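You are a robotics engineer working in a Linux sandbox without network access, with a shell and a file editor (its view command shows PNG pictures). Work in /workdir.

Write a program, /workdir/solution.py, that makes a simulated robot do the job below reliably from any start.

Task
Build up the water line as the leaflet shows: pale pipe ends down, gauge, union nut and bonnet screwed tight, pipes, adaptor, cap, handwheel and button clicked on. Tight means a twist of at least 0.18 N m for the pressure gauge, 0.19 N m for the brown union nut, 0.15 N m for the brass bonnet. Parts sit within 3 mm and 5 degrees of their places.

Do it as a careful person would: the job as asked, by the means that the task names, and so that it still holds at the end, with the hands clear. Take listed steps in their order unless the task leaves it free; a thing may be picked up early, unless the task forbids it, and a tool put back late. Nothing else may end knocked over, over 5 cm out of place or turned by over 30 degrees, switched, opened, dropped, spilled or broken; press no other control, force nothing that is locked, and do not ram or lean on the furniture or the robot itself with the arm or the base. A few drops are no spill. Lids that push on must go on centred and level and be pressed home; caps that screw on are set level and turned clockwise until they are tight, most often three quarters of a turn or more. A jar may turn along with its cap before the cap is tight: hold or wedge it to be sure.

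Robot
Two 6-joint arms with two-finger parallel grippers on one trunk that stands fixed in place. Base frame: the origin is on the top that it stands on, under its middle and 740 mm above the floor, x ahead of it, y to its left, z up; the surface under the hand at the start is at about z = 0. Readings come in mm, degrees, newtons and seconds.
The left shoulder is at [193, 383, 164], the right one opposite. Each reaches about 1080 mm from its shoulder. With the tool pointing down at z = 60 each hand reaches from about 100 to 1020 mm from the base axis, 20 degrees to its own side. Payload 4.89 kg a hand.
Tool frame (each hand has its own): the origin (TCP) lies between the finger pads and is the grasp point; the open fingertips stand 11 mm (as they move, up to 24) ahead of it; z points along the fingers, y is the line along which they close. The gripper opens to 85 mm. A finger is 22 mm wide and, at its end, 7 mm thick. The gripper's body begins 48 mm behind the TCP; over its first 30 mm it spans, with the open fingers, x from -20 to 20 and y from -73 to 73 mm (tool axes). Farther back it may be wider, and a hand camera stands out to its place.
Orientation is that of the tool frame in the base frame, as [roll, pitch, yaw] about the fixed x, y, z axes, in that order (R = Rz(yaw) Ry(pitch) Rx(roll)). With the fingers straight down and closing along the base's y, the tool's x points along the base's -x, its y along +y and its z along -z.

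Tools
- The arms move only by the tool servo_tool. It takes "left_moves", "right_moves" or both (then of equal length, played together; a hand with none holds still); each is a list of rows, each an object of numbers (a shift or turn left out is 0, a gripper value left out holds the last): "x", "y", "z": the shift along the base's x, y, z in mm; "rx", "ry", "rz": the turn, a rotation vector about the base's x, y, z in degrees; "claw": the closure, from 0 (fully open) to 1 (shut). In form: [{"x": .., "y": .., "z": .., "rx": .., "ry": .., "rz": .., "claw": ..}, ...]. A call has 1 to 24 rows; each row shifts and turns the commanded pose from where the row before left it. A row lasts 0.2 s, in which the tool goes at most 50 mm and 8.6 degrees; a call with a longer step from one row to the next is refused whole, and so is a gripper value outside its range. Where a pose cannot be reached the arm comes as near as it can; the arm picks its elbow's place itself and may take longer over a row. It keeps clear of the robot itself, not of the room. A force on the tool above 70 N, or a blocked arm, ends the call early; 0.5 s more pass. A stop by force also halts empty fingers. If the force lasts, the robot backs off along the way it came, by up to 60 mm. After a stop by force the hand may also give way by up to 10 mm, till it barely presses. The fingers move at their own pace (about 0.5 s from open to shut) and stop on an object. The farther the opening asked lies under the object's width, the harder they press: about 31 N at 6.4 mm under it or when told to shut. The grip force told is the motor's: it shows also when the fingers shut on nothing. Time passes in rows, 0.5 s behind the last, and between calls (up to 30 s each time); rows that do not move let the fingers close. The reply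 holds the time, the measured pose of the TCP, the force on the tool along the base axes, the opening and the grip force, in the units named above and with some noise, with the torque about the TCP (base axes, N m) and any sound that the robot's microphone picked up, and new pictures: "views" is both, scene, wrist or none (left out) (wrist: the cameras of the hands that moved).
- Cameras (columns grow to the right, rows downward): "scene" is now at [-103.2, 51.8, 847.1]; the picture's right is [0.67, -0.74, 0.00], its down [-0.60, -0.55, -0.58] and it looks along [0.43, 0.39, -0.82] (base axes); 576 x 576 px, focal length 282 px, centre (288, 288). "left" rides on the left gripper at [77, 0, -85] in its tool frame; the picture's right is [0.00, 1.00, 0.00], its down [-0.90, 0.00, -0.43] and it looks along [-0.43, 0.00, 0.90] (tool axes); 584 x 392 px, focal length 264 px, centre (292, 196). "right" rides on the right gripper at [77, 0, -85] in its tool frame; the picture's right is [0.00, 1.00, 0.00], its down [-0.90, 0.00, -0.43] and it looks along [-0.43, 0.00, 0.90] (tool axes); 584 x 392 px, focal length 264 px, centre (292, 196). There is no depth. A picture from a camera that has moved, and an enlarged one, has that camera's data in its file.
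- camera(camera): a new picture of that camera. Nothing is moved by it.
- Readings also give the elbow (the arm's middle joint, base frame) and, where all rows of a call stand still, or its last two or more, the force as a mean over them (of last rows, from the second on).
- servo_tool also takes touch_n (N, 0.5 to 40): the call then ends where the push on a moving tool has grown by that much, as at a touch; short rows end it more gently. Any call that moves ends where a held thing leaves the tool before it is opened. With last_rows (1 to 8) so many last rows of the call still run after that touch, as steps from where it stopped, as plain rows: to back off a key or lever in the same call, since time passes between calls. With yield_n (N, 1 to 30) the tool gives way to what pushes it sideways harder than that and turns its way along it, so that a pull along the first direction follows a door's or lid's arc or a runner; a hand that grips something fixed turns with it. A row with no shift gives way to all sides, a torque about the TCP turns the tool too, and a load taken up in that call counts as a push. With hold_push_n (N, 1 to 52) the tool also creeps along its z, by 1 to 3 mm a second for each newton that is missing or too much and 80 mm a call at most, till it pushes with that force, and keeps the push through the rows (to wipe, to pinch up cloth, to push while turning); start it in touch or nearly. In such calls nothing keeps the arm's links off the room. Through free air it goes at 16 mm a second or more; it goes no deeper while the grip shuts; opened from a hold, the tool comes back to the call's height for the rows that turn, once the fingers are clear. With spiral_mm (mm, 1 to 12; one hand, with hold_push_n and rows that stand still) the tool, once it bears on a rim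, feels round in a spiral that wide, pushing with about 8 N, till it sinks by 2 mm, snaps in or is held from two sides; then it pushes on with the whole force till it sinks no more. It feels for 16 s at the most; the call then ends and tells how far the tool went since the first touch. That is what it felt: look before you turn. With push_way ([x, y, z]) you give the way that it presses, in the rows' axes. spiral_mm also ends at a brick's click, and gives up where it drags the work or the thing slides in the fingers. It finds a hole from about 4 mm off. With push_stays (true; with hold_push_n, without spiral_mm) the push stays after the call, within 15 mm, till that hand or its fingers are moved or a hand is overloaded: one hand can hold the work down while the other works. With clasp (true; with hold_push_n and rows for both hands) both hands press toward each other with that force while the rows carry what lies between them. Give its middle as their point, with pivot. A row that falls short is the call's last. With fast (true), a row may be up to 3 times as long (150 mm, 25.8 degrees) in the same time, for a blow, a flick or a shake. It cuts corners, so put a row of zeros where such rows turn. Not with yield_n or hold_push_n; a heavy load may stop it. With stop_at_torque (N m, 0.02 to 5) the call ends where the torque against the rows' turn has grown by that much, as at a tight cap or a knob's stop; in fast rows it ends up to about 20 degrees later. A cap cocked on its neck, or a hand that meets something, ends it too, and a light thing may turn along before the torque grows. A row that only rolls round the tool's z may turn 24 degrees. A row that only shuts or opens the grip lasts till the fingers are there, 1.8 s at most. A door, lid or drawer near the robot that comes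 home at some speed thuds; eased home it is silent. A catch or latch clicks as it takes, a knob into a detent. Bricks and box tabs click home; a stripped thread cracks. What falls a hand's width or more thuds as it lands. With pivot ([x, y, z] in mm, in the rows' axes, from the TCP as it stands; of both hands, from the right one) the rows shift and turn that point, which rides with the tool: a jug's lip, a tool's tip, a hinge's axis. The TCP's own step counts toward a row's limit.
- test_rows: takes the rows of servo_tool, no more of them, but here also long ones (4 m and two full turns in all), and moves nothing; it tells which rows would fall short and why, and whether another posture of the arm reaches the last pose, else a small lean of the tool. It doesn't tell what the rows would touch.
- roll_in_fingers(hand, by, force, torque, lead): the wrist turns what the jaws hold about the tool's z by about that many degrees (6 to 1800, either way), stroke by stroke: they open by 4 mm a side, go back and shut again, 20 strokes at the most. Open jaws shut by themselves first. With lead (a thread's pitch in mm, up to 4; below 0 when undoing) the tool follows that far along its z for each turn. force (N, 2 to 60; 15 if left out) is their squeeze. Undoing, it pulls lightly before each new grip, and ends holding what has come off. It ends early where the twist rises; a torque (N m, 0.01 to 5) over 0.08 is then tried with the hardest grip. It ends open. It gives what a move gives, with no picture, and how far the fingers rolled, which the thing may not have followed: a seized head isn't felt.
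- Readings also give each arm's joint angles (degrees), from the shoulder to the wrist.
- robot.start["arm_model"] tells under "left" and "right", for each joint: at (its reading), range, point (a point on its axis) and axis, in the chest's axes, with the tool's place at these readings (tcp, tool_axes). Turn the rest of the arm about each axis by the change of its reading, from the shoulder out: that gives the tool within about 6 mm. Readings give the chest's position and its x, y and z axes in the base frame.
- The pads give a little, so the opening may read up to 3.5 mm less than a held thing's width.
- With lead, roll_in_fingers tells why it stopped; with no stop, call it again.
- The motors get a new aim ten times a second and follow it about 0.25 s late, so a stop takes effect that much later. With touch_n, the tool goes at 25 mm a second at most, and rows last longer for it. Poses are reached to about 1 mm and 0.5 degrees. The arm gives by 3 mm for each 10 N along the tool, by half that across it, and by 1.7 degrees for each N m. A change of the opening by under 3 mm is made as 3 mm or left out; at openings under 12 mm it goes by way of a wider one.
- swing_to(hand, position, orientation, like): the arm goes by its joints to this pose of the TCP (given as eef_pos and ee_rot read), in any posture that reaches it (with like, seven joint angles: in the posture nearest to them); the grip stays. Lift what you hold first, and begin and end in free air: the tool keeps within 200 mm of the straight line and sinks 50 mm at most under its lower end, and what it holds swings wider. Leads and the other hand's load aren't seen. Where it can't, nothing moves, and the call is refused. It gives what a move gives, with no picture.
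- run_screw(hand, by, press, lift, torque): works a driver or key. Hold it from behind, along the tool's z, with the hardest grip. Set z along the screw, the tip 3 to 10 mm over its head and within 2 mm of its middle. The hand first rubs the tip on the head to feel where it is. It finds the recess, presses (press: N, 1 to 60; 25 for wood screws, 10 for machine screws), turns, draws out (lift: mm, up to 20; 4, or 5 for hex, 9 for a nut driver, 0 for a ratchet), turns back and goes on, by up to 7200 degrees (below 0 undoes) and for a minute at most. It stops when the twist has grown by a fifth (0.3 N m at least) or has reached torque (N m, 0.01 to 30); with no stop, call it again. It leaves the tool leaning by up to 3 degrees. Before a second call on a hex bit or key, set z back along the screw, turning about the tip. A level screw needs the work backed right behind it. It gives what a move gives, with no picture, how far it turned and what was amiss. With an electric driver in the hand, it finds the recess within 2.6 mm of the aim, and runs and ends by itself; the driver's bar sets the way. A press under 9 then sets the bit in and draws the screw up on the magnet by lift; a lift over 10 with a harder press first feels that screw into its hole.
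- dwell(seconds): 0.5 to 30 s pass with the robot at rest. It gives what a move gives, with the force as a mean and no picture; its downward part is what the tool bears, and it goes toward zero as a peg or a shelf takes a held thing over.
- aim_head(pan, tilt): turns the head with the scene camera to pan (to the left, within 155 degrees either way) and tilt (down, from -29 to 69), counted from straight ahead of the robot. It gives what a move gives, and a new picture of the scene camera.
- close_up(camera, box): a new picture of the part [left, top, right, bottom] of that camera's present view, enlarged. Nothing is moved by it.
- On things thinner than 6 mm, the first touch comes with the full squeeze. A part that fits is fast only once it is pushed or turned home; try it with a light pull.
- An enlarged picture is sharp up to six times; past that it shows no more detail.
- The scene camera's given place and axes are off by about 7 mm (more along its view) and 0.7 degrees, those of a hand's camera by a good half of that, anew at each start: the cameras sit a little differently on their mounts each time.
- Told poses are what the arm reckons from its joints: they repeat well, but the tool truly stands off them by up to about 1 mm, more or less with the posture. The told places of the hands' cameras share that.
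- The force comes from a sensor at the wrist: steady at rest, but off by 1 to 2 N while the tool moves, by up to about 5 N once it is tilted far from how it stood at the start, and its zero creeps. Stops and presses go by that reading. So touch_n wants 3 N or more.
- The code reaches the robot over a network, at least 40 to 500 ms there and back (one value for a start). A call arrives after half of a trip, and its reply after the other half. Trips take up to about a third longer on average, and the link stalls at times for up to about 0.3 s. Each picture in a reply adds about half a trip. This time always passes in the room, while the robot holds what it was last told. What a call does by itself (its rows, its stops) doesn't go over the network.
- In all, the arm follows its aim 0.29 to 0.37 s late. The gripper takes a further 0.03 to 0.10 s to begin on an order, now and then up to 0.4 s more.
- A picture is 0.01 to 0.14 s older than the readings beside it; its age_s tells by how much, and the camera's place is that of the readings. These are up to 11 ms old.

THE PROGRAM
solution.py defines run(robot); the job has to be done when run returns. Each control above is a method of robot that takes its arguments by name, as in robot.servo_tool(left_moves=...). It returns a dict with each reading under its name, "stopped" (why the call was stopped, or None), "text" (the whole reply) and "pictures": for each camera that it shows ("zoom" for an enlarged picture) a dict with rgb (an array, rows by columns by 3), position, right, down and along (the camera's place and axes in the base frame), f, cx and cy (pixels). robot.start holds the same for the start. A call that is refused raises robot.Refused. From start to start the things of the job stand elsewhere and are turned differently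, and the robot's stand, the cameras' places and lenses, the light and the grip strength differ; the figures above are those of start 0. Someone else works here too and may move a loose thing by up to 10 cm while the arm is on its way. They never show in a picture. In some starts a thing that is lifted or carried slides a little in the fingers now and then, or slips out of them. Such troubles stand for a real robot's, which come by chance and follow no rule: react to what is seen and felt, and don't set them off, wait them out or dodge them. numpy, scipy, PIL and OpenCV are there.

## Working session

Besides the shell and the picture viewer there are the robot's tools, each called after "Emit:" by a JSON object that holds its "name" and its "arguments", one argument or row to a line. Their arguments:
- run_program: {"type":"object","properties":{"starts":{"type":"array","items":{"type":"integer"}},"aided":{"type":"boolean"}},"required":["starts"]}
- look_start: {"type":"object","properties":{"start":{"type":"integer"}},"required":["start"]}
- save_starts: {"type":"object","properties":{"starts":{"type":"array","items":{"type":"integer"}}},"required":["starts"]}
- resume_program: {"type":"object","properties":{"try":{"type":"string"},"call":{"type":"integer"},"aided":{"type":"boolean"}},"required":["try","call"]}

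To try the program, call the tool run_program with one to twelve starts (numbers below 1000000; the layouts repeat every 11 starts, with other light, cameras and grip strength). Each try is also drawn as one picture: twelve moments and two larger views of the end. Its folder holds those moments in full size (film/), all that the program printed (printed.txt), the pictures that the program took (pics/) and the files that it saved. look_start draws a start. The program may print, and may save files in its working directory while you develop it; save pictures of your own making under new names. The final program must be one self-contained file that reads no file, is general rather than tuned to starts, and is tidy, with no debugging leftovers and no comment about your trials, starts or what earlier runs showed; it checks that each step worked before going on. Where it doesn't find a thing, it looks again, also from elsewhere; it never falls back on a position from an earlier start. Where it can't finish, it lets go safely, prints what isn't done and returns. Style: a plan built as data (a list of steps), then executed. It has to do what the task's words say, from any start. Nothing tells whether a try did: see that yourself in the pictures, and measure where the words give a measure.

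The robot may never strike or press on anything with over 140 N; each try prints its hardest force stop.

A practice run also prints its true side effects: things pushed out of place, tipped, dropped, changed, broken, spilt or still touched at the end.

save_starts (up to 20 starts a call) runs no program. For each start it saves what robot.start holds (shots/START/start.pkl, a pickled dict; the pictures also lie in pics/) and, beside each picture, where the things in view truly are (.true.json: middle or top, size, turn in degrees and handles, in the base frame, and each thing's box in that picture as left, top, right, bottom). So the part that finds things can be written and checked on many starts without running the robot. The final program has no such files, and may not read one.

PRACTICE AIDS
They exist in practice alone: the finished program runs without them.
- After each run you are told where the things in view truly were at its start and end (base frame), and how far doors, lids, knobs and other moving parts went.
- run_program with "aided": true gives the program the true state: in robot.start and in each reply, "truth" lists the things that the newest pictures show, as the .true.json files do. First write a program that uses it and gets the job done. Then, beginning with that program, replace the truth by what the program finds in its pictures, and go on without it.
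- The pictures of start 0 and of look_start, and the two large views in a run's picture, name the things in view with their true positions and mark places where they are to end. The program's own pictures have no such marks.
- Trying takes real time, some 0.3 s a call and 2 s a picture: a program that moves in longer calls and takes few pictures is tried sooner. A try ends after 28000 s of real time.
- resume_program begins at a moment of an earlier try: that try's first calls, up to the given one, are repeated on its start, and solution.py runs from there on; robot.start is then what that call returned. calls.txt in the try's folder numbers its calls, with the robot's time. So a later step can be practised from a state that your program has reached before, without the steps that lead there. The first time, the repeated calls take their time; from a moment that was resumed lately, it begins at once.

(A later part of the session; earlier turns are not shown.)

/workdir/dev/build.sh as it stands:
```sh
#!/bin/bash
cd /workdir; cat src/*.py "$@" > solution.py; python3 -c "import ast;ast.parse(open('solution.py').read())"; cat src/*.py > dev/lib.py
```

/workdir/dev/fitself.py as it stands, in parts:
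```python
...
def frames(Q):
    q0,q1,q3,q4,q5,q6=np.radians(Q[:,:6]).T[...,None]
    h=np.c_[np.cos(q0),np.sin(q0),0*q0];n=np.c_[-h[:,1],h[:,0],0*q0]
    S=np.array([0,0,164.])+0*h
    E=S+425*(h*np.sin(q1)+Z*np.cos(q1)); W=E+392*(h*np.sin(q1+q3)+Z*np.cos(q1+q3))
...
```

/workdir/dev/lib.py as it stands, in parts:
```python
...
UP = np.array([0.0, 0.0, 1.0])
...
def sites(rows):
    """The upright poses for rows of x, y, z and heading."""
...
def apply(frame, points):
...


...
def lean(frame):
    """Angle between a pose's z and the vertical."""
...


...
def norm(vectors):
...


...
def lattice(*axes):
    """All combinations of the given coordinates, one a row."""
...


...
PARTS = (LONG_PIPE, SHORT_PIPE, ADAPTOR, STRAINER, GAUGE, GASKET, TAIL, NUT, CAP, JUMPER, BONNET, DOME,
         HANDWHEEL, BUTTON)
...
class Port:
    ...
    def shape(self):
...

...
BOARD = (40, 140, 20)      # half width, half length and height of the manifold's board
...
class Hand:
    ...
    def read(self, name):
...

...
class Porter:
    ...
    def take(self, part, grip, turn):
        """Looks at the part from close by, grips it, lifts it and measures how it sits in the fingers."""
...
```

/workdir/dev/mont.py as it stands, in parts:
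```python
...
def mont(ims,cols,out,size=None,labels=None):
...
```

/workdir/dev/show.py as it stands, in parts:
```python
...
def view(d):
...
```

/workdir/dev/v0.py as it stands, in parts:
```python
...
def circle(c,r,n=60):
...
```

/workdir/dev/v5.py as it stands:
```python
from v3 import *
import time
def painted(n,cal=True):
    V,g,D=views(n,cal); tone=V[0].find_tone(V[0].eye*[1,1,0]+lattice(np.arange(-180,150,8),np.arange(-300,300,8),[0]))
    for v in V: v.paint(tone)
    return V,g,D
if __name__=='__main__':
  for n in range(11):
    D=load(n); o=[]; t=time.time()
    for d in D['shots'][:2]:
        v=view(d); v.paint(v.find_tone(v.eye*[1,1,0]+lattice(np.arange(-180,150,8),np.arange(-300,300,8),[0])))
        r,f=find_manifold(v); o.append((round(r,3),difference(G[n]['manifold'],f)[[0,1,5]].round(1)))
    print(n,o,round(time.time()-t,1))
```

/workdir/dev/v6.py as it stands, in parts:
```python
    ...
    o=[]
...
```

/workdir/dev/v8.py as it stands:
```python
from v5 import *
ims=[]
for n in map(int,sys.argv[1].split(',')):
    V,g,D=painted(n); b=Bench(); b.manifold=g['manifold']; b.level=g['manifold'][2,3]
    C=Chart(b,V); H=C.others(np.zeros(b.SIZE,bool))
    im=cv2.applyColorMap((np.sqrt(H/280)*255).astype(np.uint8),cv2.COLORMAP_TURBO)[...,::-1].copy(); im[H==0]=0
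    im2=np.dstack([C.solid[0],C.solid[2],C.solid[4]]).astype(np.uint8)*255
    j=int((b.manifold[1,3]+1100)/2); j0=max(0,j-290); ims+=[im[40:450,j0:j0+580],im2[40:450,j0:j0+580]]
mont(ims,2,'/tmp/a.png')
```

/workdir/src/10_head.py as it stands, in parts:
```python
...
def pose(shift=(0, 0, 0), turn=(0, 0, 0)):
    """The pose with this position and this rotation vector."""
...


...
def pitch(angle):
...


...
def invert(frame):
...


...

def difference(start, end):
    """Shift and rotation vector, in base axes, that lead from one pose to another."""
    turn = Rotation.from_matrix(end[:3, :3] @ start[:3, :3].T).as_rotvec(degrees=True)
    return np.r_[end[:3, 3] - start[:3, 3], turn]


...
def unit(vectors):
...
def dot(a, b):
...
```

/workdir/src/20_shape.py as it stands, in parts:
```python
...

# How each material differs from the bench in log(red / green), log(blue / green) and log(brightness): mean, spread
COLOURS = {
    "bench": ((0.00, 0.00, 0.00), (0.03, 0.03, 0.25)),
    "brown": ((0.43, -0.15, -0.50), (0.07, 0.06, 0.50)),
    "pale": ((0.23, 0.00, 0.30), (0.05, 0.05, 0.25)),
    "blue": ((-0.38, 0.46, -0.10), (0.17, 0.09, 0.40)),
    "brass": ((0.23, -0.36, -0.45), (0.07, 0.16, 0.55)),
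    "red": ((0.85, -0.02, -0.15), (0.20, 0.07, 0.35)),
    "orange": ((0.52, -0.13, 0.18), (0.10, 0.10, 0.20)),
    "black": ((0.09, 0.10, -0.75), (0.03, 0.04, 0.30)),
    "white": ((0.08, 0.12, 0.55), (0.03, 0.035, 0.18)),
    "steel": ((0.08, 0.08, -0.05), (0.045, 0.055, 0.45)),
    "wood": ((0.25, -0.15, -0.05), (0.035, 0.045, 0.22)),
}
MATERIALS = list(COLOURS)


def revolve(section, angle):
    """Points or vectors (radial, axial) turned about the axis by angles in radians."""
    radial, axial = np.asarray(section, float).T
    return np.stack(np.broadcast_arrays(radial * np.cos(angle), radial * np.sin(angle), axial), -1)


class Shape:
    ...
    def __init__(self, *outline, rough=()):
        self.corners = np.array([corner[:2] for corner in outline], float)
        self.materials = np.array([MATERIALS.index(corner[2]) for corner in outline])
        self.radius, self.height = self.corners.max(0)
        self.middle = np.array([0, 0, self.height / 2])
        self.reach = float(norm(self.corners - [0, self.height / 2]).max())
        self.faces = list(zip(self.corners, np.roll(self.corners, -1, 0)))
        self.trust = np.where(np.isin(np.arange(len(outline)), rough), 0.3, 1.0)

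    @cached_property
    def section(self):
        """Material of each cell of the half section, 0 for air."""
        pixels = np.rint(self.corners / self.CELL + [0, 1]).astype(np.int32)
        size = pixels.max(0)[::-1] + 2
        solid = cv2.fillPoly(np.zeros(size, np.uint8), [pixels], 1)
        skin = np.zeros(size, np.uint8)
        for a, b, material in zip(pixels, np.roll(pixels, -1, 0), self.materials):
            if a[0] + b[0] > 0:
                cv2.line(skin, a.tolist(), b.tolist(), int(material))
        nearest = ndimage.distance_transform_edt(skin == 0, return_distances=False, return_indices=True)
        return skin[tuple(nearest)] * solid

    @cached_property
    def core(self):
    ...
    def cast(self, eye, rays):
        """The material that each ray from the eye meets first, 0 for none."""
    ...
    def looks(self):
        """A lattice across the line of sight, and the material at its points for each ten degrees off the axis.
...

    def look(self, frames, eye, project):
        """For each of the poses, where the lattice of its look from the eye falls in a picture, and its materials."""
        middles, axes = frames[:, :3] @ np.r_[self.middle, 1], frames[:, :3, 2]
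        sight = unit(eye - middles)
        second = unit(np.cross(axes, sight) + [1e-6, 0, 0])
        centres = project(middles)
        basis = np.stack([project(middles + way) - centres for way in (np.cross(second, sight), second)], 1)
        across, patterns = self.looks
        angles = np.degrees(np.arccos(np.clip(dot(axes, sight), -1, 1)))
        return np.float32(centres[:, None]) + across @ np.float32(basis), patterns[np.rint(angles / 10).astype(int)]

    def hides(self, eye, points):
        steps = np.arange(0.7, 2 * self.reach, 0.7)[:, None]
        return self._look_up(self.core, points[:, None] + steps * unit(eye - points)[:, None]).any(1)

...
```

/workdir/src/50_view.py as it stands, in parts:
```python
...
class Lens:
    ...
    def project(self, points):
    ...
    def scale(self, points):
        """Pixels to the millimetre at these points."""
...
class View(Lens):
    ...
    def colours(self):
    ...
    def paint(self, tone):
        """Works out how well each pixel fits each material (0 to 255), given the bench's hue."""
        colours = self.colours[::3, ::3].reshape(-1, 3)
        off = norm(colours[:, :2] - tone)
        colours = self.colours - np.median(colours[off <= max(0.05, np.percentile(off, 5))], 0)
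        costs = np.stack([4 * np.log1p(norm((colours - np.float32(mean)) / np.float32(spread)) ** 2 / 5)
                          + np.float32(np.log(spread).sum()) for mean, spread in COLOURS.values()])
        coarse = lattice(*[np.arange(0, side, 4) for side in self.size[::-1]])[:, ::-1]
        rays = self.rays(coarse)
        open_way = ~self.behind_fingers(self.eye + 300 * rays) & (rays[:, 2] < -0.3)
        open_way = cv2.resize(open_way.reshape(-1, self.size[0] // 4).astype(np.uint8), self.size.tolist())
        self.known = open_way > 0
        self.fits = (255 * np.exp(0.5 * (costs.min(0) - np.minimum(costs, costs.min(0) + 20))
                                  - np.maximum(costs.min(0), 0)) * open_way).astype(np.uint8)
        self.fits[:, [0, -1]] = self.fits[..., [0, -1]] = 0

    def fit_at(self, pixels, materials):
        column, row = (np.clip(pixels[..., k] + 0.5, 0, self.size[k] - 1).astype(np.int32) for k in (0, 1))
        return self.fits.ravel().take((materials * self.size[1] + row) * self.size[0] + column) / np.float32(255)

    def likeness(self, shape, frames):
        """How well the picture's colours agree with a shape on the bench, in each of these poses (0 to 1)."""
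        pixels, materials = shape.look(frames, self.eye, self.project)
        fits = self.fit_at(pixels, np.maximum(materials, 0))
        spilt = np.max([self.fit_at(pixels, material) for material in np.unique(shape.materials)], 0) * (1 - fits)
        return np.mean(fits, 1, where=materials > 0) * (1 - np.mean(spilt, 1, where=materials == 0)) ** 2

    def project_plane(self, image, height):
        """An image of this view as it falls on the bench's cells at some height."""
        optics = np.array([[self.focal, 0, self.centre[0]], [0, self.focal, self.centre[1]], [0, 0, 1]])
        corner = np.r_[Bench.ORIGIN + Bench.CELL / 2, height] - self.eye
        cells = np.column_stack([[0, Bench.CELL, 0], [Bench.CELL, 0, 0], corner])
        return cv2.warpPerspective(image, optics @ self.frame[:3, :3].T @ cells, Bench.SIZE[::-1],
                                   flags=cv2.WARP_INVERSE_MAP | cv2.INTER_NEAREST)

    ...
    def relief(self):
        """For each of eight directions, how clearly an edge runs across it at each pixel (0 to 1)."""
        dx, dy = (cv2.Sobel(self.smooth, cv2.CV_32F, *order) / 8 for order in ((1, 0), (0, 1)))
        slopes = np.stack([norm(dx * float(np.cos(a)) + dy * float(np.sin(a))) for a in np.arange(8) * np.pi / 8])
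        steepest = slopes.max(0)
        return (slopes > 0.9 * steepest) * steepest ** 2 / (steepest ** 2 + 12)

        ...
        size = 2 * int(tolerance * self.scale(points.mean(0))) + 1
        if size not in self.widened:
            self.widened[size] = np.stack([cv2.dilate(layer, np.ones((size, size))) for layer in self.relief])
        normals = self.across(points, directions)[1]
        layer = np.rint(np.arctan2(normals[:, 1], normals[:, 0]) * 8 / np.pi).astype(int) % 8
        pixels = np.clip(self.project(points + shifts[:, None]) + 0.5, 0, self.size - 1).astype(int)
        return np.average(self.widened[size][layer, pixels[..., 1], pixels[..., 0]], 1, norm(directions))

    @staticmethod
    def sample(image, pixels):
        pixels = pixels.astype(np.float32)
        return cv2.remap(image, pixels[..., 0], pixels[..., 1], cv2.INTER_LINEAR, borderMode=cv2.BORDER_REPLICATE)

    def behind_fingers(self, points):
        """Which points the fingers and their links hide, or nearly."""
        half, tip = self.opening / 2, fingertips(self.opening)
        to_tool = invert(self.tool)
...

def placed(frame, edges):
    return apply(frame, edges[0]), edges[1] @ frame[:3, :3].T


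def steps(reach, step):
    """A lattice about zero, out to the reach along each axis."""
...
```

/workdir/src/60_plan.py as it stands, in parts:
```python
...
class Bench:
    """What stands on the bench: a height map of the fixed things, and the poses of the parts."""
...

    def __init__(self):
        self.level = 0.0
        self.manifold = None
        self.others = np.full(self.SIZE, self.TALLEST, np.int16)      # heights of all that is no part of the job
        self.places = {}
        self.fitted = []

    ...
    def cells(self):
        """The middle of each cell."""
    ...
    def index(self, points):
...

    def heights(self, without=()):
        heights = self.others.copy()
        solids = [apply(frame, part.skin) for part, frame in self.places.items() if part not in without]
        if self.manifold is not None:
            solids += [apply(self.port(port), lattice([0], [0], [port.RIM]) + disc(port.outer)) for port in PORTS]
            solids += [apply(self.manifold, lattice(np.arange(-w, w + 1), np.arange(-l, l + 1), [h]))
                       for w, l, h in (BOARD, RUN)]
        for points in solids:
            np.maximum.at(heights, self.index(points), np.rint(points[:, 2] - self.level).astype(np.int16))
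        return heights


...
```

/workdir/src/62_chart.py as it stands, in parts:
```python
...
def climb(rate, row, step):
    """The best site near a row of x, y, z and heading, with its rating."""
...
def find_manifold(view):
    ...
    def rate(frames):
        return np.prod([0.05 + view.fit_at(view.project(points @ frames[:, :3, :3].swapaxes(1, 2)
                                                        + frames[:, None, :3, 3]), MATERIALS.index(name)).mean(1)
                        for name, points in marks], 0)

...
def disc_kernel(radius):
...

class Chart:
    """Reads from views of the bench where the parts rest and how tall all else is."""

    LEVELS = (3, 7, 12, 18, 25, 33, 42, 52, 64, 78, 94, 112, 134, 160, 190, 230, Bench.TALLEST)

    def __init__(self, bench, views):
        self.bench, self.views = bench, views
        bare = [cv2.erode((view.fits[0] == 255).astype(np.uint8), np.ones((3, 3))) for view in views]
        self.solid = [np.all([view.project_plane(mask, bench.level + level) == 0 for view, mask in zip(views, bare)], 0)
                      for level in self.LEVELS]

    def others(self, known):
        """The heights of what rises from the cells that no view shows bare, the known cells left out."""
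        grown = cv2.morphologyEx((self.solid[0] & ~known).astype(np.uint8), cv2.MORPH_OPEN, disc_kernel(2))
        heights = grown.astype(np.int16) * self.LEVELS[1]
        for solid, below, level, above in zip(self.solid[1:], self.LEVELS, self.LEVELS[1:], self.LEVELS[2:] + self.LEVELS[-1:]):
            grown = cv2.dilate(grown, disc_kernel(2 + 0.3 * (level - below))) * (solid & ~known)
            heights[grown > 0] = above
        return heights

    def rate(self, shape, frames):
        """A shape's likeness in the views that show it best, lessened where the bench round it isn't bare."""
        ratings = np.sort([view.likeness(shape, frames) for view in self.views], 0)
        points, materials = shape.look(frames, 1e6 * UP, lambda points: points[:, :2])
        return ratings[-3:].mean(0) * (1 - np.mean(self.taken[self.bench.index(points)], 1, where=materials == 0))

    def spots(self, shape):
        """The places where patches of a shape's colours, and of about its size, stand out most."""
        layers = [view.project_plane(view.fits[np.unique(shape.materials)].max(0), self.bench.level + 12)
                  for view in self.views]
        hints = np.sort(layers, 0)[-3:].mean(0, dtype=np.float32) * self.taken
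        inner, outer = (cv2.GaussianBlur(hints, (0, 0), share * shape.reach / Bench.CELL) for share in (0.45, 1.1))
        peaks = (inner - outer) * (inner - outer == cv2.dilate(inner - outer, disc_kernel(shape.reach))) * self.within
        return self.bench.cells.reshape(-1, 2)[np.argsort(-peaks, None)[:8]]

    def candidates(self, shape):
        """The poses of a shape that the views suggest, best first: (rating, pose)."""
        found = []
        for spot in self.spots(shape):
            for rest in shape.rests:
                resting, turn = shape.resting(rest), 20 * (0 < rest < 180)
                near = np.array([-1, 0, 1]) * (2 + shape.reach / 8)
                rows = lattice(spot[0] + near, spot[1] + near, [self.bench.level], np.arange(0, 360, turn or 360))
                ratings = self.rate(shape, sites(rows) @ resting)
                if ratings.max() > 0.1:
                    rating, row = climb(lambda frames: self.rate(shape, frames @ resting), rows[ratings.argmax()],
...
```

```bash
cd /workdir && python3 - <<'E'
p='src/20_shape.py'; s=open(p).read()
a=s.index('# How each material differs'); b=s.index('def revolve')
s=s[:a]+'''# How each material differs from the bench in log(red / green), log(blue / green) and log(brightness): mean, spread
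COLOURS = (
    ("bench", (0.00, 0.00, 0.00), (0.03, 0.03, 0.25)),
    ("brown", (0.45, -0.17, -0.60), (0.06, 0.06, 0.45)),
    ("brown", (0.33, -0.04, -0.03), (0.06, 0.04, 0.18)),
    ("pale", (0.23, 0.00, 0.30), (0.04, 0.05, 0.20)),
    ("blue", (-0.38, 0.46, -0.10), (0.17, 0.09, 0.40)),
    ("brass", (0.24, -0.41, -0.60), (0.08, 0.12, 0.45)),
    ("brass", (0.21, -0.16, 0.15), (0.04, 0.09, 0.25)),
    ("red", (0.85, -0.02, -0.15), (0.20, 0.07, 0.35)),
    ("orange", (0.52, -0.13, 0.18), (0.10, 0.10, 0.20)),
    ("black", (0.09, 0.10, -0.75), (0.03, 0.04, 0.30)),
    ("white", (0.08, 0.12, 0.55), (0.03, 0.035, 0.18)),
    ("steel", (0.08, 0.08, -0.05), (0.045, 0.055, 0.45)),
    ("wood", (0.25, -0.15, -0.05), (0.035, 0.045, 0.22)),
)
MATERIALS = list(dict.fromkeys(name for name, _, _ in COLOURS))


'''+s[b:]
open(p,'w').write(s)
p='src/50_view.py'; s=open(p).read()
a=s.index('        costs = np.stack([4 *'); b=s.index('    def fit_at')
s=s[:a]+'''        chances = np.zeros((len(MATERIALS), *colours.shape[:2]), np.float32)
        for name, mean, spread in COLOURS:
            offset, layer = (colours - np.float32(mean)) / np.float32(spread), chances[MATERIALS.index(name)]
            np.maximum(layer, float(np.prod(spread)) ** -0.5 / (1 + np.einsum("ijk,ijk->ij", offset, offset) / 5) ** 2, layer)
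        rays = self.rays(lattice(*[np.arange(0, side, 4) for side in self.size[::-1]])[:, ::-1])
        free = ~self.behind_fingers(self.eye + 300 * rays) & (rays[:, 2] < -0.3)
        self.free = cv2.resize(np.uint8(free).reshape(-1, self.size[0] // 4), self.size.tolist())
        self.free[[0, -1]] = self.free[:, [0, -1]] = 0
        self.fits = np.uint8(255.5 * self.free * chances / np.maximum(chances.max(0), 3))

'''+s[b:]
s=s.replace("self.fit_at(pixels, material) for material in np.unique(shape.materials)], 0)","self.fit_at(pixels, material) for material in shape.main], 0)")
open(p,'w').write(s)
p='src/20_shape.py'; s=open(p).read()
s=s.replace('''    def look(self, frames''','''    @cached_property
    def main(self):
        """The materials that make up a good share of what is seen."""
        areas = np.bincount(self.looks[1][self.looks[1] > 0])
        return np.flatnonzero(areas > 0.15 * areas.sum())

    def look(self, frames''')
open(p,'w').write(s)
p='src/62_chart.py'; s=open(p).read()
a=s.index('    def __init__(self, bench, views)')
s=s[:a]+'''    def __init__(self, bench, views):
        self.bench, self.views = bench, views
        bare = [cv2.erode(np.uint8(view.fits[0] == 255), np.ones((3, 3))) for view in views]
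        self.solid = [np.all([view.project_plane(mask, bench.level + level) == 0 for view, mask in zip(views, bare)], 0)
                      for level in self.LEVELS]
        self.taken = self.solid[0] & ~bench.built()
        low = np.uint8((self.solid[1] | self.solid[2]) & ~bench.built())
        small = opened(low - opened(low, 36), 2)
        self.loose = cv2.morphologyEx(small, cv2.MORPH_CLOSE, disc_kernel(20)) > 0

    def others(self, known):
        """The heights of what rises from the cells that no view shows bare, the known cells left out."""
        footprint = cv2.dilate(opened(np.uint8(self.taken & ~known), 2), disc_kernel(4)) * ~known
        heights, rising = np.zeros(Bench.SIZE, np.int16), footprint
        for solid, above in zip(self.solid, self.LEVELS[1:]):
            rising = cv2.dilate(rising, disc_kernel(4)) * footprint * solid
            heights[rising > 0] = above
        return heights

    def rate(self, shape, frames):
        """A shape's likeness in the views that show it best, lessened where the bench round it isn't bare."""
        ratings = np.sort([view.likeness(shape, frames) for view in self.views], 0)
        points, materials = shape.look(frames, 1e6 * UP, lambda points: points[:, :2])
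        crowding = np.mean(self.taken[self.bench.index(points)], 1, where=materials == 0)
        return np.array([0.25, 0.35, 0.4]) @ ratings[-3:] * (1 - crowding)

    def spots(self, shape):
        """Places on the small things of the bench where some view shows much of a shape's colours."""
        layers = [view.project_plane(view.fits[shape.main].max(0), self.bench.level + 12) for view in self.views]
        hints = np.sort(layers, 0)[-2] * (self.solid[1] | self.solid[2])
        likely = self.loose & (cv2.GaussianBlur(hints, (0, 0), 0.4 * shape.reach / Bench.CELL) > 40)
        stride = int(np.clip(shape.reach / 8 + 0.5, 2, 4))
        return self.bench.cells[::stride, ::stride][likely[::stride, ::stride]]

    def candidates(self, shape):
        """The poses of a shape that the views suggest, best first: (rating, pose)."""
        found, spots = [], self.spots(shape)
        for rest in shape.rests if len(spots) else ():
            resting, turn = shape.resting(rest), 30 * (0 < rest < 180)
            rows = lattice(np.arange(len(spots)), [0], [self.bench.level], np.arange(0, 360, turn or 360))
            rows[:, :2] = spots[rows[:, 0].astype(int)]
            ratings = np.concatenate([self.rate(shape, sites(some) @ resting)
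                                      for some in np.array_split(rows, len(rows) // 500 + 1)])
            for _ in range(4):
                row = rows[ratings.argmax()]
                ratings[norm(rows[:, :2] - row[:2]) < shape.reach] = -1
                rating, row = climb(lambda frames: self.rate(shape, frames @ resting), row,
                                    np.array([2.5, 2.5, 0, 0.3 * turn]))
                found.append((rating, sites([row])[0] @ resting))
        return sorted(found, key=lambda candidate: -candidate[0])
'''
s=s.replace('''class Chart:''','''def opened(mask, radius):
    return cv2.morphologyEx(mask, cv2.MORPH_OPEN, disc_kernel(radius))


class Chart:''')
open(p,'w').write(s)
p='src/60_plan.py'; s=open(p).read()
s=s.replace('''    def heights(self''','''    def built(self):
        """The cells under the manifold's board and under the arms' bases."""
        across, lengthwise = np.moveaxis(np.abs((self.cells - self.manifold[:2, 3]) @ self.manifold[:2, :2]), -1, 0)
        board = (across < BOARD[0] + 3) & (lengthwise < BOARD[1] + 3)
        return np.any([board] + [norm(self.cells - base[:2]) < 88 for base in self.bases], 0)

    def heights(self''')
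s=s.replace('''    def __init__(self):
        self.level = 0.0''','''    def __init__(self, bases):
        self.bases = bases
        self.level = 0.0''')
open(p,'w').write(s)
E
cd dev; ./build.sh; python3 - <<'E'
s=open('v6.py').read()
s=s.replace('Bench()','Bench([np.array([60,420]),np.array([60,-420])])')
s='\n'.join(l for l in s.split('\n') if not l.startswith(('    L=','    known','    C.taken')))
open('v6.py','w').write(s)
E
sed -i 's/Bench()/Bench([np.array([60,420]),np.array([60,-420])])/' v8.py
(python3 v6.py 0,1,2,3,4,5 > /tmp/o1 & python3 v6.py 6,7,8,9,10 > /tmp/o2; wait; cat /tmp/o1 /tmp/o2)
```

```text
0 22 pip 73/0/49/30 pip 87/0/52/30 ada 95/40/27/51 was 51/0/49/55! gau 67/0/26/46 gas 92/39/0/30 tai 78/75/56/42 nut 75/0/55/0 cap 0/45/0/47! jum 42/0/42/32 bon 0/51/72/33! dom 0/0/0/77! han 88/85/42/22 but 97/96/18/20
1 15 pip 89/0/44/28 pip 78/0/61/27 ada 63/24/26/36 was 66/45/0/57 gau 85/0/40/34 gas 81/0/28/28 tai 78/70/48/33 nut 57/0/56/36 cap 80/76/34/43 jum 73/29/52/36 bon 96/0/74/37 dom 64/0/43/41 han 76/74/51/22 but 96/97/24/0!
2 18 pip 56/0/46/29 pip 81/0/53/26 ada 72/29/22/54 was 71/54/0/57 gau 91/0/45/43 gas 73/0/0/33 tai 73/65/55/31 nut 69/0/63/0 cap 82/79/0/56 jum 66/0/43/32 bon 93/0/70/64 dom 71/0/0/81! han 89/82/33/29 but 94/93/20/28
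3 18 pip 69/0/51/34 pip 92/0/43/27 ada 88/39/26/51 was 72/59/0/59 gau 76/0/43/47 gas 92/0/39/24 tai 79/75/58/46 nut 53/0/53/37! cap 69/64/0/47 jum 71/29/49/32 bon 86/0/74/33 dom 66/0/0/78! han 76/64/30/24 but 90/94/19/20!
4 14 pip 78/0/56/33 pip 94/0/43/29 ada 81/27/31/43 was 75/53/0/56 gau 77/0/39/33 gas 86/0/21/23 tai 85/76/56/44 nut 87/0/55/0 cap 42/42/45/43! jum 74/29/41/31 bon 84/0/60/39 dom 57/0/33/44 han 92/89/48/23 but 97/98/18/21!
5 15 pip 0/0/56/33! pip 90/0/41/34 ada 87/36/24/52 was 68/56/0/45 gau 84/0/44/25 gas 76/0/25/27 tai 79/79/55/43! nut 66/0/58/0 cap 87/78/32/44 jum 61/29/36/34 bon 0/59/63/36! dom 62/0/46/48 han 57/49/23/24 but 92/96/25/22!
6 17 pip 0/0/60/28! pip 95/0/53/26 ada 89/40/25/51 was 70/56/0/56 gau 58/0/44/43 gas 94/0/23/29 tai 85/76/57/30 nut 81/0/59/0 cap 89/81/34/54 jum 54/0/53/33 bon 89/0/74/35 dom 62/0/41/45 han 84/83/49/21 but 89/92/18/19!
7 15 pip 64/0/54/32 pip 87/0/45/26 ada 94/45/23/48 was 73/60/17/52 gau 83/40/39/31 gas 93/0/29/0 tai 76/77/53/40! nut 59/0/59/25! cap 77/73/38/42 jum 73/29/44/29 bon 89/0/66/36 dom 58/0/47/61! han 87/85/50/23 but 98/98/19/20!
8 18 pip 50/0/37/28 pip 60/0/45/26 ada 81/28/35/39 was 75/61/0/49 gau 80/0/37/50 gas 58/0/38/44 tai 46/45/45/33 nut 0/0/41/34! cap 87/77/0/69 jum 66/28/50/28 bon 98/0/72/30 dom 0/47/56/61! han 92/91/52/19 but 95/96/21/21!
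9 14 pip 73/0/45/32 pip 65/0/51/34 ada 91/47/0/38 was 45/46/17/51! gau 78/0/38/36 gas 88/0/0/34 tai 75/77/45/46! nut 71/0/59/37 cap 78/71/41/42 jum 31/0/44/30! bon 57/0/32/37 dom 69/0/58/38 han 89/81/46/26 but 93/95/0/24!
10 18 pip 62/0/57/26 pip 85/0/51/25 ada 85/34/27/38 was 75/58/0/48 gau 37/0/46/31! gas 90/0/28/34 tai 72/64/50/46 nut 72/0/56/0 cap 65/67/54/39! jum 74/0/38/35 bon 0/62/68/49! dom 68/0/39/54 han 83/77/32/23 but 96/99/0/26!
```

```bash
cd /workdir/dev && cat > v9.py <<'E'
from v5 import *
ims=[];lab=[]
def crop(v,p,f):
    u=v.project(apply(f,p.shape.middle)).astype(int); px,m=p.shape.look(f[None],v.eye,v.project)
    c=cv2.getRectSubPix(v.rgb,(128,128),tuple(map(float,u))); c2=cv2.resize(c,None,fx=1.5,fy=1.5)
    fit=v.fit_at(px,np.maximum(m,0))[0]
    for q,mm,ff in zip(px[0],m[0],fit):
        if mm>=0: cv2.circle(c2,((q-u+64)*1.5).astype(int).tolist(),1,(int(255*(1-ff)),int(255*ff),255*int(mm==0)),-1)
    return c2
for a in sys.argv[1].split(','):
    n,name=a.split(':'); n=int(n)
    V,g,D=painted(n); p=[p for p in PARTS if name in p.name][0]
    b=Bench([np.array([60,420]),np.array([60,-420])]); b.manifold=g['manifold']; b.level=g['manifold'][2,3]; C=Chart(b,V)
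    cs=C.candidates(p.shape); f=g['places'][p.name]
    for r,f in [(C.rate(p.shape,f[None])[0],f)]+cs[:2]:
        L=np.array([v.likeness(p.shape,f[None])[0] for v in V])
        ims.append(crop(V[L.argmax()],p,f)); lab.append(f'{n} {name} {r:.2f} {L.max():.2f} {lean(f):.0f}')
mont(ims,6,'/tmp/a.png',labels=lab)
E
python3 v9.py 0:dome,2:dome,8:dome,0:bonnet,5:long,8:nut,10:gauge,0:wash,0:cap,9:jumper
```

```text
(no output)
```

View /tmp/a.png

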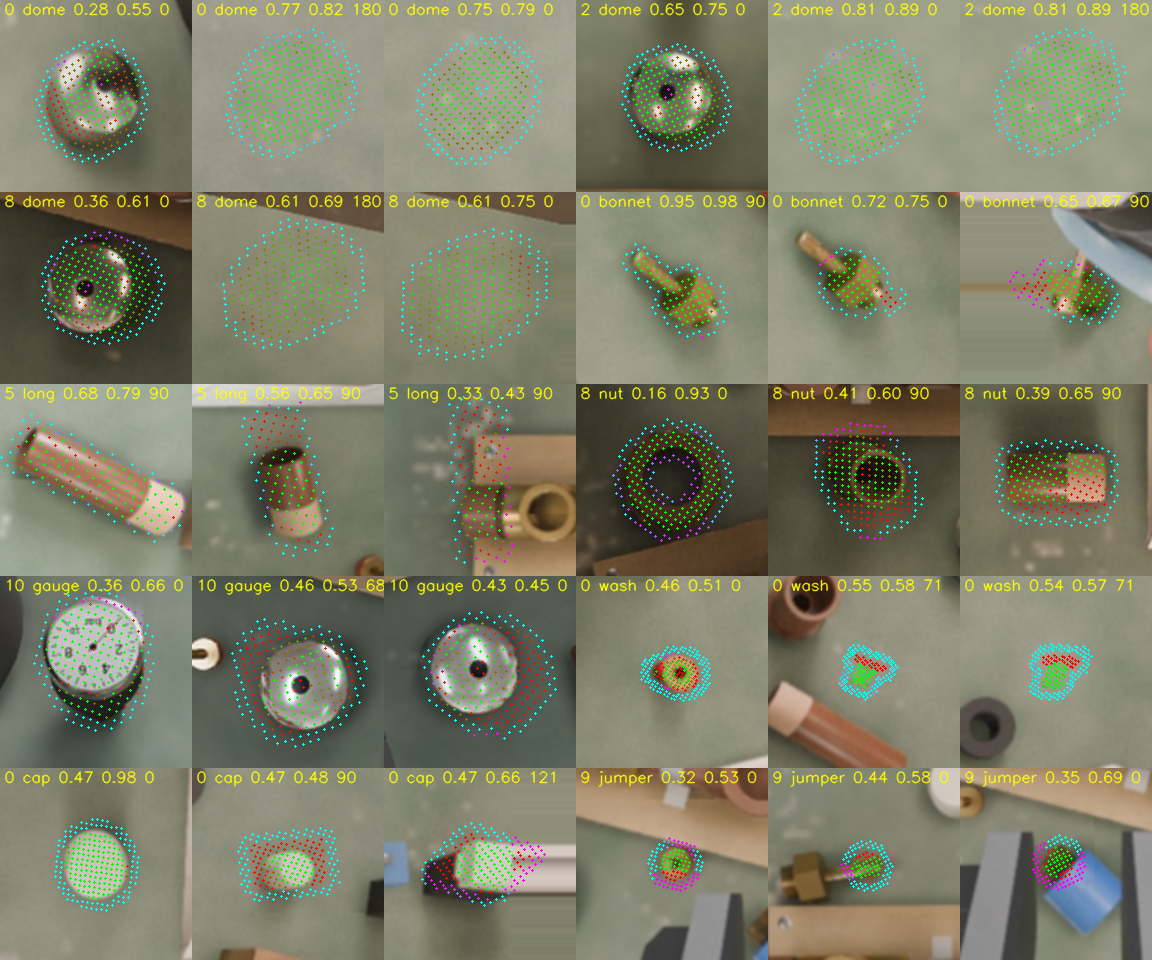

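```bash
cd /workdir && python3 - <<'E'
p='src/20_shape.py'; s=open(p).read()
a=s.index('    @cached_property\n    def looks'); b=s.index('    def hides')
s=s[:a]+'''    @cached_property
    def looks(self):
        """How the shape looks from afar, at each five degrees off its axis, on a plane across the line of sight.

        Gives points of a lattice followed by points on edges, the materials at the first (0: the band about the
        outline; -1: tells nothing), and the directions of the second.
        """
        fine, sides = (self.reach + 6) / 22, np.arange(-22, 23)
        across, kept = lattice(sides, sides) * fine, lattice(sides, sides) @ [1, 3] % 10 == 0
        looks = []
        for angle in range(0, 181, 5):
            frame = pose(self.middle) @ pitch(angle)
            eye = apply(frame, [0, 0, 400])
            met = self.cast(eye, unit(apply(frame, np.c_[across, 0 * kept]) - eye)).astype(np.int32)
            gap = ndimage.distance_transform_edt(met.reshape(len(sides), -1) == 0).ravel() * fine
            points, directions = placed(invert(frame), self.edges(eye))
            some = np.searchsorted(np.cumsum(norm(directions)), np.linspace(0.01, 0.99, 60) * norm(directions).sum())
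            points = points[some, :2] / (1 - points[some, 2:] / 400)
            looks.append((np.float32(np.r_[across[kept], points]),
                          np.where((gap == 0) | ((gap > 1.8) & (gap < 6.5)), met, -1)[kept],
                          np.float32(directions[some, :2])))
        return [np.array(series) for series in zip(*looks)]

    @cached_property
    def main(self):
        """The materials that make up a good share of what is seen."""
        areas = np.bincount(self.looks[1][self.looks[1] > 0])
        return np.flatnonzero(areas > 0.15 * areas.sum())

    def look(self, frames, eye, project):
        """The looks in these poses, as they fall in a picture: pixels with materials, and pixels with directions."""
        middles, axes = frames[:, :3] @ np.r_[self.middle, 1], frames[:, :3, 2]
        sight = unit(eye - middles)
        second = unit(np.cross(axes, sight) + [1e-6, 0, 0])
        centres = project(middles)
        basis = np.float32(np.stack([project(middles + way) - centres for way in (np.cross(second, sight), second)], 1))
        angles = np.degrees(np.arccos(np.clip(dot(axes, sight), -1, 1)))
        points, materials, directions = (series[np.rint(angles / 5).astype(int)] for series in self.looks)
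        areas, edges = np.split(np.float32(centres[:, None]) + points @ basis, [materials.shape[1]], 1)
        return areas, materials, edges, directions @ basis

'''+s[b:]
s=s.replace('''    ("brown", (0.45''','''    ("bench", (0.02, -0.01, -0.55), (0.035, 0.035, 0.30)),
    ("brown", (0.45''')
open(p,'w').write(s)

p='src/50_view.py'; s=open(p).read()
a=s.index('    def fit_at'); b=s.index('    def project_plane')
s=s[:a]+'''    def pick(self, layers, layer, pixels):
        """Values from 0 to 1 out of a stack of byte images."""
        column, row = (np.clip(pixels[..., k] + 0.5, 0, int(self.size[k]) - 1).astype(np.int32) for k in (0, 1))
        return layers.ravel().take((layer * self.size[1] + row) * self.size[0] + column) / np.float32(255)

    def likeness(self, shape, frames, tolerance):
        """How well colours and edges agree with a shape on the bench, in each of these poses (0 to 1)."""
        areas, materials, edges, directions = shape.look(frames, self.eye, self.project)
        fits = self.pick(self.fits, np.maximum(materials, 0), areas)
        spilt = np.max([self.pick(self.fits, material, areas) for material in shape.main], 0) * (1 - fits)
        clear = self.edge_at(edges, directions, tolerance * self.scale(frames[0, :3, 3])).mean(1)
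        return np.mean(fits, 1, where=materials > 0) * (1 - np.mean(spilt, 1, where=materials == 0)) * clear

'''+s[b:]
a=s.index('        return (slopes > 0.9'); b=s.index('    @staticmethod')
s=s[:a]+'''        return np.uint8((slopes > 0.9 * steepest) * (255 * steepest ** 2 / (steepest ** 2 + 12)))

    def edge_at(self, pixels, directions, reach):
        """How clearly an edge runs in these directions, within some pixels of these."""
        size = 2 * min(int(reach), 12) + 1
        if size not in self.widened:
            self.widened[size] = np.stack([cv2.dilate(layer, np.ones((size, size))) for layer in self.relief])
        layer = np.rint(np.arctan2(-directions[..., 0], directions[..., 1]) * 8 / np.pi).astype(int) % 8
        return self.pick(self.widened[size], layer, pixels)

    def merit(self, points, directions, shifts, tolerance):
        """How well these edges lie on the picture's edges, within a tolerance, after each of the shifts."""
        ways = self.project(points + directions) - self.project(points)
        clear = self.edge_at(self.project(points + shifts[:, None]), ways, tolerance * self.scale(points.mean(0)))
        return np.average(clear, 1, norm(directions))

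'''+s[b:]
s=s.replace("        clear = self.edge_at(edges, directions, tolerance * self.scale(frames[0, :3, 3])).mean(1)","        clear = self.edge_at(edges, directions, tolerance * np.median(self.scale(frames[:, :3, 3]))).mean(1)")
open(p,'w').write(s)

p='src/62_chart.py'; s=open(p).read()
s=s.replace('''        return np.prod([0.05 + view.fit_at(view.project(points @ frames[:, :3, :3].swapaxes(1, 2)
                                                        + frames[:, None, :3, 3]), MATERIALS.index(name)).mean(1)
                        for name, points in marks], 0)''','''        return np.prod([0.05 + view.pick(view.fits, MATERIALS.index(name), view.project(apply_all(frames, points))).mean(1)
                        for name, points in marks], 0)''')
a=s.index('    def rate(self, shape'); b=s.index('    def spots')
s=s[:a]+'''    def rate(self, shape, frames, tolerance):
        """A shape's likeness in the views that show it best, lessened where the bench round it isn't bare."""
        ratings = np.sort([view.likeness(shape, frames, tolerance) for view in self.views], 0)
        points, materials = shape.look(frames, 1e6 * UP, lambda points: points[:, :2])[:2]
        crowding = np.mean(self.taken[self.bench.index(points)], 1, where=materials == 0)
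        return np.array([0.25, 0.35, 0.4]) @ ratings[-3:] * (1 - 0.6 * crowding)

'''+s[b:]
a=s.index('            ratings = np.concatenate([self.rate')
s=s[:a]+'''            frames = sites(rows) @ resting
            ratings = np.concatenate([self.rate(shape, some, 3) for some in np.array_split(frames, len(rows) // 500 + 1)])
            for _ in range(5):
                best = ratings.argmax()
                ratings[norm(frames[:, :3, 3] - frames[best, :3, 3]) < 0.7 * shape.reach] = -1
                rating, row = climb(lambda frames: self.rate(shape, frames @ resting, 1.5), rows[best],
                                    np.array([2.5, 2.5, 0, 0.3 * turn]))
                found.append((rating, sites([row])[0] @ resting))
        return sorted(found, key=lambda candidate: -candidate[0])
'''
open(p,'w').write(s)
p='src/10_head.py'; s=open(p).read()
s=s.replace('''def difference(''','''def apply_all(frames, points):
    """The points in each of many poses."""
    return points @ frames[:, :3, :3].swapaxes(1, 2) + frames[:, None, :3, 3]


def placed(frame, edges):
    """Points and directions in a pose."""
    return apply(frame, edges[0]), edges[1] @ frame[:3, :3].T


def difference(''')
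open(p,'w').write(s)
p='src/50_view.py'; s=open(p).read()
s=s.replace('''def placed(frame, edges):
    return apply(frame, edges[0]), edges[1] @ frame[:3, :3].T


''','')
open(p,'w').write(s)
E
cd dev; ./build.sh; export OMP_NUM_THREADS=1 OPENBLAS_NUM_THREADS=1
(python3 v6.py 0,1,2,3,4,5 > /tmp/o1 & python3 v6.py 6,7,8,9,10 > /tmp/o2; wait; cat /tmp/o1 /tmp/o2)
```

```text
0 29 pip 78/0/33/23 pip 80/0/54/27 ada 85/45/12/28 was 47/36/14/24 gau 65/0/33/17 gas 82/46/16/20 tai 77/56/26/27 nut 87/0/42/19 cap 48/0/31/40 jum 56/0/43/27 bon 87/19/38/23 dom 25/25/22/20! han 87/77/30/0 but 92/89/20/20
1 18 pip 85/0/27/24 pip 76/0/50/22 ada 57/34/14/24 was 67/44/16/22 gau 85/27/38/15 gas 87/0/24/0 tai 77/51/19/27 nut 82/0/30/20 cap 79/59/37/22 jum 72/23/33/29 bon 87/0/38/37 dom 57/18/21/0 han 82/74/36/0 but 92/85/18/0
2 23 pip 78/0/37/21 pip 77/0/58/28 ada 78/43/26/28 was 76/49/12/28 gau 89/11/43/19 gas 85/39/19/19 tai 71/48/27/27 nut 88/0/43/19 cap 85/57/24/44 jum 76/21/26/26 bon 83/0/33/25 dom 64/0/23/21 han 89/74/26/0 but 94/88/24/20
3 21 pip 69/0/37/19 pip 87/0/51/27 ada 87/46/15/28 was 69/49/16/22 gau 83/20/42/24 gas 87/32/33/0 tai 78/55/22/30 nut 89/0/33/18 cap 65/50/37/30 jum 76/23/35/21 bon 87/0/41/21 dom 62/0/22/16 han 87/73/27/0 but 92/86/20/17
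4 17 pip 80/0/41/24 pip 89/0/56/24 ada 76/41/14/26 was 74/44/16/20 gau 75/10/37/30 gas 85/34/15/0 tai 80/60/29/31 nut 86/0/39/20 cap 42/27/42/22! jum 75/20/39/26 bon 80/0/33/22 dom 55/22/23/16 han 88/79/35/0 but 93/86/20/0
5 18 pip 75/0/35/22 pip 87/0/40/23 ada 83/51/11/32 was 70/48/13/21 gau 80/25/40/16 gas 75/0/19/0 tai 78/60/31/31 nut 85/0/46/17 cap 85/58/25/23 jum 76/0/32/28 bon 80/0/34/25 dom 59/28/23/16 han 82/71/25/0 but 92/89/18/18
6 23 pip 82/0/41/23 pip 90/0/30/24 ada 82/49/23/30 was 72/53/0/24 gau 65/0/26/19 gas 80/33/18/18 tai 80/62/35/28 nut 88/0/46/20 cap 85/64/30/50 jum 63/0/36/27 bon 84/0/39/30 dom 56/24/22/20 han 86/73/33/0 but 87/78/19/19
7 18 pip 71/0/29/25 pip 82/0/57/25 ada 88/50/14/28 was 76/53/16/22 gau 85/29/38/14 gas 87/0/27/0 tai 78/62/28/28 nut 75/14/38/20 cap 83/55/32/0 jum 74/0/36/23 bon 85/17/36/22 dom 51/0/23/17 han 88/81/35/0 but 94/89/20/0
8 19 pip 64/0/29/22 pip 55/0/52/21 ada 80/52/14/24 was 77/56/18/21 gau 81/26/38/15 gas 82/0/27/0 tai 66/51/22/23 nut 73/0/42/16 cap 81/64/33/23 jum 76/0/31/17 bon 89/0/31/17 dom 59/0/24/0 han 94/84/34/0 but 92/89/17/0
9 18 pip 75/0/27/23 pip 69/0/46/28 ada 87/51/11/22 was 47/40/25/25 gau 74/21/26/14 gas 80/41/21/0 tai 76/67/27/26 nut 83/0/37/17 cap 77/56/34/23 jum 46/0/33/24 bon 66/0/33/23 dom 62/26/25/17 han 88/73/32/0 but 91/84/20/0
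10 20 pip 70/0/37/20 pip 79/0/61/13 ada 82/44/14/25 was 74/56/17/27 gau 48/0/26/17 gas 89/31/18/0 tai 75/55/25/31 nut 92/0/39/13 cap 71/45/46/24 jum 79/22/36/33 bon 85/0/38/21 dom 60/27/19/15 han 94/77/24/9 but 95/92/18/0
```

```bash
cd /workdir
for d in runs/0{08,09,10,11,12,13,14,15,16,17,18,19,20,21,22,23,24}_*; do echo "== $d"; grep -hE "^ +(lower|push|spiral|CHECK)| CHECK|receiver" $d/printed.txt | sed -E 's/ M \[[^]]*\]//; s/ t [0-9.]+//; s/  +/ /g; s/truth.*//' | cut -c1-150; done | tail -120
```

```text
== runs/008_start5
 lower P [340. 329.4 54.9] F [-0.2 0. 1.1] w 5.7 stopped in row 22 (left hand): the force on the tool changed by as muc []
 CHECK brass jumper [ -1.76 -94.85 54.02] lean 0.6 0.94 
 lower P [340.6 424.1 64.9] F [-0.2 -0.1 0.7] w 32.7 []
 CHECK black union gasket [-0.18 -0.77 62.36] lean 5.9 0.43 
== runs/009_start5
 lower P [ -0.1 -94.9 54. ] lean 0.1 F [0.1 0. 1.3] w 5.7 stopped in row 22 (left hand): the force on the tool changed by as much as was asked; the co
 CHECK brass jumper [ -1.2 -94.46 54.81] lean 0.4 0.8 
 lower P [ 0.9 -0. 64.3] lean 0.1 F [-0.3 -0.2 1. ] w 30.0 stopped in row 12 (left hand): the force on the tool changed []
 CHECK black union gasket [ 0.2 -0.42 61.26] lean 6.3 0.38 
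 lower P [ 0.9 95.6 53.3] lean 0.4 F [0.7 0.6 0.2] w 24.3 stopped in row 22 (left hand): the force on the tool changed []
 push 6 P [ 0.9 95.9 52.3] lean 0.4 F [0.9 0.5 6.2] w 24.3 []
 push 12 P [ 0.9 96. 52.2] lean 0.4 F [ 0.1 -0.3 11.3] w 24.3 []
 push 18 P [ 1.5 96.5 51.3] lean 0.4 F [ 0.3 -1.6 16.9] w 24.3 ['heard: snap']
 push 24 P [ 1.6 96.7 51.3] lean 0.5 F [-1.1 -2.5 22.4] w 24.3 []
 push 32 P [ 1.5 96.7 51.2] lean 0.5 F [-0.1 -2.9 29.7] w 24.3 []
== runs/010_start5
== runs/011_start5
 CHECK long brown pipe [ 0.99 95.33 52.64] lean 0.5 0.77 
 lower P [ 0.7 0. 66.7] lean 0.1 F [-0.4 -0.2 1. ] w 24.0 stopped in row 10 (left hand): the force on the tool changed []
 CHECK black union gasket [-0.53 -0.55 63.3 ] lean 0.8 0.78 
== runs/012_start5
== runs/013_start5
== runs/014_start5
 lower P [ 0.3 -95.2 65.6] lean 0.2 F [ 0.3 -1.5 1.4] w 26.7 stopped in row 23 (left hand): the force on the tool changed []
== runs/015_start5
== runs/016_start5
== runs/017_start5
== runs/018_start5
 CHECK brass bonnet [ -0.33 -95.41 62.18] lean 1.0 0.64 
 lower P [ 0.6 -0.6 72.5] lean 0.3 F [-0.2 0.8 0.7] w 31.2 stopped in row 8 (left hand): the force on the tool changed []
 push 6 P [-0. -0.8 69.2] lean 0.3 F [0.1 0.6 1.2] w 31.2 stopped in row 7 (left hand): the force on the tool changed []
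 CHECK brown union tail [ 1.000e-02 -9.800e-01 6.916e+01] lean 0.5 0.92 
 lower P [ 1. 95.4 131.9] lean 0.2 F [ 3.2 1.9 -0.7] w 33.9 stopped in row 11 (left hand): the force on the tool changed []
 push 10 P [ 1.4 95.6 124. ] lean 0.3 F [2. 1. 5.9] w 33.9 []
 push 18 P [ 1.6 95.9 117.1] lean 0.5 F [ 3.2 2.9 -0.3] w 33.9 stopped in row 12 (left hand): the force on the tool changed ['heard: snap']
 push 28 P [ 1.7 95.9 110. ] lean 0.5 F [ 0.5 -0.7 25.8] w 33.9 []
 CHECK blue adaptor [ -0.18 95.29 111.44] lean 6.8 0.43 
 lower P [ 0.1 -94.8 99.9] lean 0.4 F [-0.2 0.4 0.3] w 50.7 []
 lower P [ -0. -95. 96.6] lean 0.4 F [-0.5 -0.1 1.2] w 50.4 stopped in row 6 (left hand): the force on the tool changed []
 CHECK chrome cover dome [-6.000e-02 -9.702e+01 9.570e+01] lean 2.9 0.38 
== runs/019_start5
== runs/020_start5
 receiver [ 0.05 -1.08 0. ] 0.67
 lower P [ 0.6 -0.7 97.2] lean 0.3 F [-0.1 0.2 0.7] w 52.5 stopped in row 7 (left hand): the force on the tool changed ['stops so far: 1, the hardest 
 lower P [ 0.6 -0.7 97.2] lean 0.3 F [-0.1 0. 0.9] w 52.5 stopped in row 4 (left hand): the force on the tool changed ['stops so far: 1, the hardest a
== runs/021_start5
 receiver [ 0. -1.09 0. ] 0.72
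 lower P [ 0.1 -1.2 85.2] lean 0.3 F [0.1 0. 0.1] w 51.9 ['stops so far: 1, the hardest at 70 N']
 lower P [-0.2 -0.1 67.9] lean 0.1 F [-2.8 4.2 1.3] w 51.9 stopped in row 19 (left hand): the force on the tool changed ['stops so far: 1, the hardest
 CHECK brown union nut [-0.3 -0.1 60.8] lean 0.0 0.87 
 receiver [ 0.55 -0.26 0. ] 0.95
 lower P [ 0.5 95.2 152. ] lean 0.1 F [-0.4 0.1 1.3] w 18.9 stopped in row 15 (left hand): the force on the tool changed ['stops so far: 1, the hardes
 CHECK orange strainer washer [ 1.11 94.74 149.64] lean 0.8 0.98 
 receiver [-1.28 -0.37 0. ] 0.78
 lower P [ -0.7 -95.8 116.6] lean 0.4 F [0.2 0.3 0.9] w 45.3 stopped in row 8 (left hand): the force on the tool changed ['stops so far: 1, the hardes
 push 10 P [ -0.6 -95.6 116.1] lean 0.5 F [-0.2 -0.1 0.8] w 45.3 stopped in row 5 (left hand): the force on the tool changed ['stops so far: 1, the ha
 push 16 P [ -0.3 -95.2 105.7] lean 0.6 F [1. 1.4 7.2] w 45.3 ['stops so far: 1, the hardest at 70 N']
 push 22 P [ 0.2 -95.2 102.8] lean 0.6 F [3. 1.9 1.7] w 43.5 stopped in row 12 (left hand): the force on the tool changed ['heard: snap', 'stops so fa
 CHECK red handwheel [ -1.01 -95.29 104.42] lean 0.2 0.8 
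== runs/022_start5
== runs/023_start5
 receiver [-0.01 -0.17 0. ] 0.71
 lower P [ 2.1 1.3 102.8] lean 0.5 F [-0.2 -0.5 1.6] w 24.9 stopped in row 7 (left hand): the force on the tool changed ['stops so far: 1, the hardest
== runs/024_start5
 push 10 P [ 0.4 -1.2 86.8] lean 0.5 F [-0.5 -0.4 1.9] w 24.9 stopped in row 5 (left hand): the force on the tool changed ['stops so far: 1, the harde
 push 16 P [ 0.6 -1.1 85.6] lean 0.5 F [-0.5 0.4 -0.2] w 24.9 stopped in row 7 (left hand): the force on the tool changed ['heard: snap', 'stops so fa
 CHECK short brown pipe [ 0.6 -0.31 86.4 ] lean 0.5 0.78 
 receiver [ 1.08 -0.38 0. ] 0.98
 lower P [ 0.5 95.4 159.2] lean 0.2 F [-1.3 0.1 1.5] w 51.9 stopped in row 11 (left hand): the force on the tool changed ['stops so far: 1, the hardes
 CHECK pressure gauge [ 1.07 94.66 154.21] lean 1.4 0.91 
 receiver [-0.82 -0. 0. ] 0.83
 lower P [ 1. -93.9 126.7] lean 0.5 F [-0.5 -0.3 0.7] w 16.8 stopped in row 5 (left hand): the force on the tool changed ['stops so far: 1, the hardes
 spiral P [ -0.8 -95.5 122.3] lean 0.3 F [-0.3 -0.6 1. ] w 16.8 stopped in row 2 (left hand): it sank and bears again, or is ['the left tool went sinc
 push 8 P [ -0.7 -95.6 122.3] lean 0.4 F [-0.5 -0.3 1.1] w 16.8 stopped in row 4 (left hand): the force on the tool changed ['stops so far: 1, the har
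 push 12 P [ -0.8 -95.6 122.3] lean 0.5 F [-0.5 -0.2 1.4] w 16.8 stopped in row 5 (left hand): the force on the tool changed ['stops so far: 1, the ha
 push 16 P [ -0.8 -95.6 122.3] lean 0.5 F [-0.9 -0.4 1.3] w 16.8 stopped in row 6 (left hand): the force on the tool changed ['stops so far: 1, the ha
 push 22 P [ -0.7 -95.7 122.3] lean 0.4 F [-0.9 -0.5 1.9] w 16.8 stopped in row 9 (left hand): the force on the tool changed ['stops so far: 1, the ha
 CHECK blue index button [ -1. -95.19 121.96] lean 0.6 0.94 
 receiver [ 0.98 -0.06 0. ] 0.79
 lower P [ 0.3 0.7 121.2] lean 0.3 F [-0.7 -0.7 1. ] w 32.1 stopped in row 23 (left hand): the force on the tool changed ['stops so far: 1, the hardes
 push 10 P [ 0.7 0.7 120. ] lean 0.3 F [-2.6 -1.9 -1.3] w 32.1 stopped in row 6 (left hand): the force on the tool changed ['heard: snap', 'stops so f
 CHECK white test cap [ 0.6 0.08 120.6 ] lean 0.3 0.86 
```

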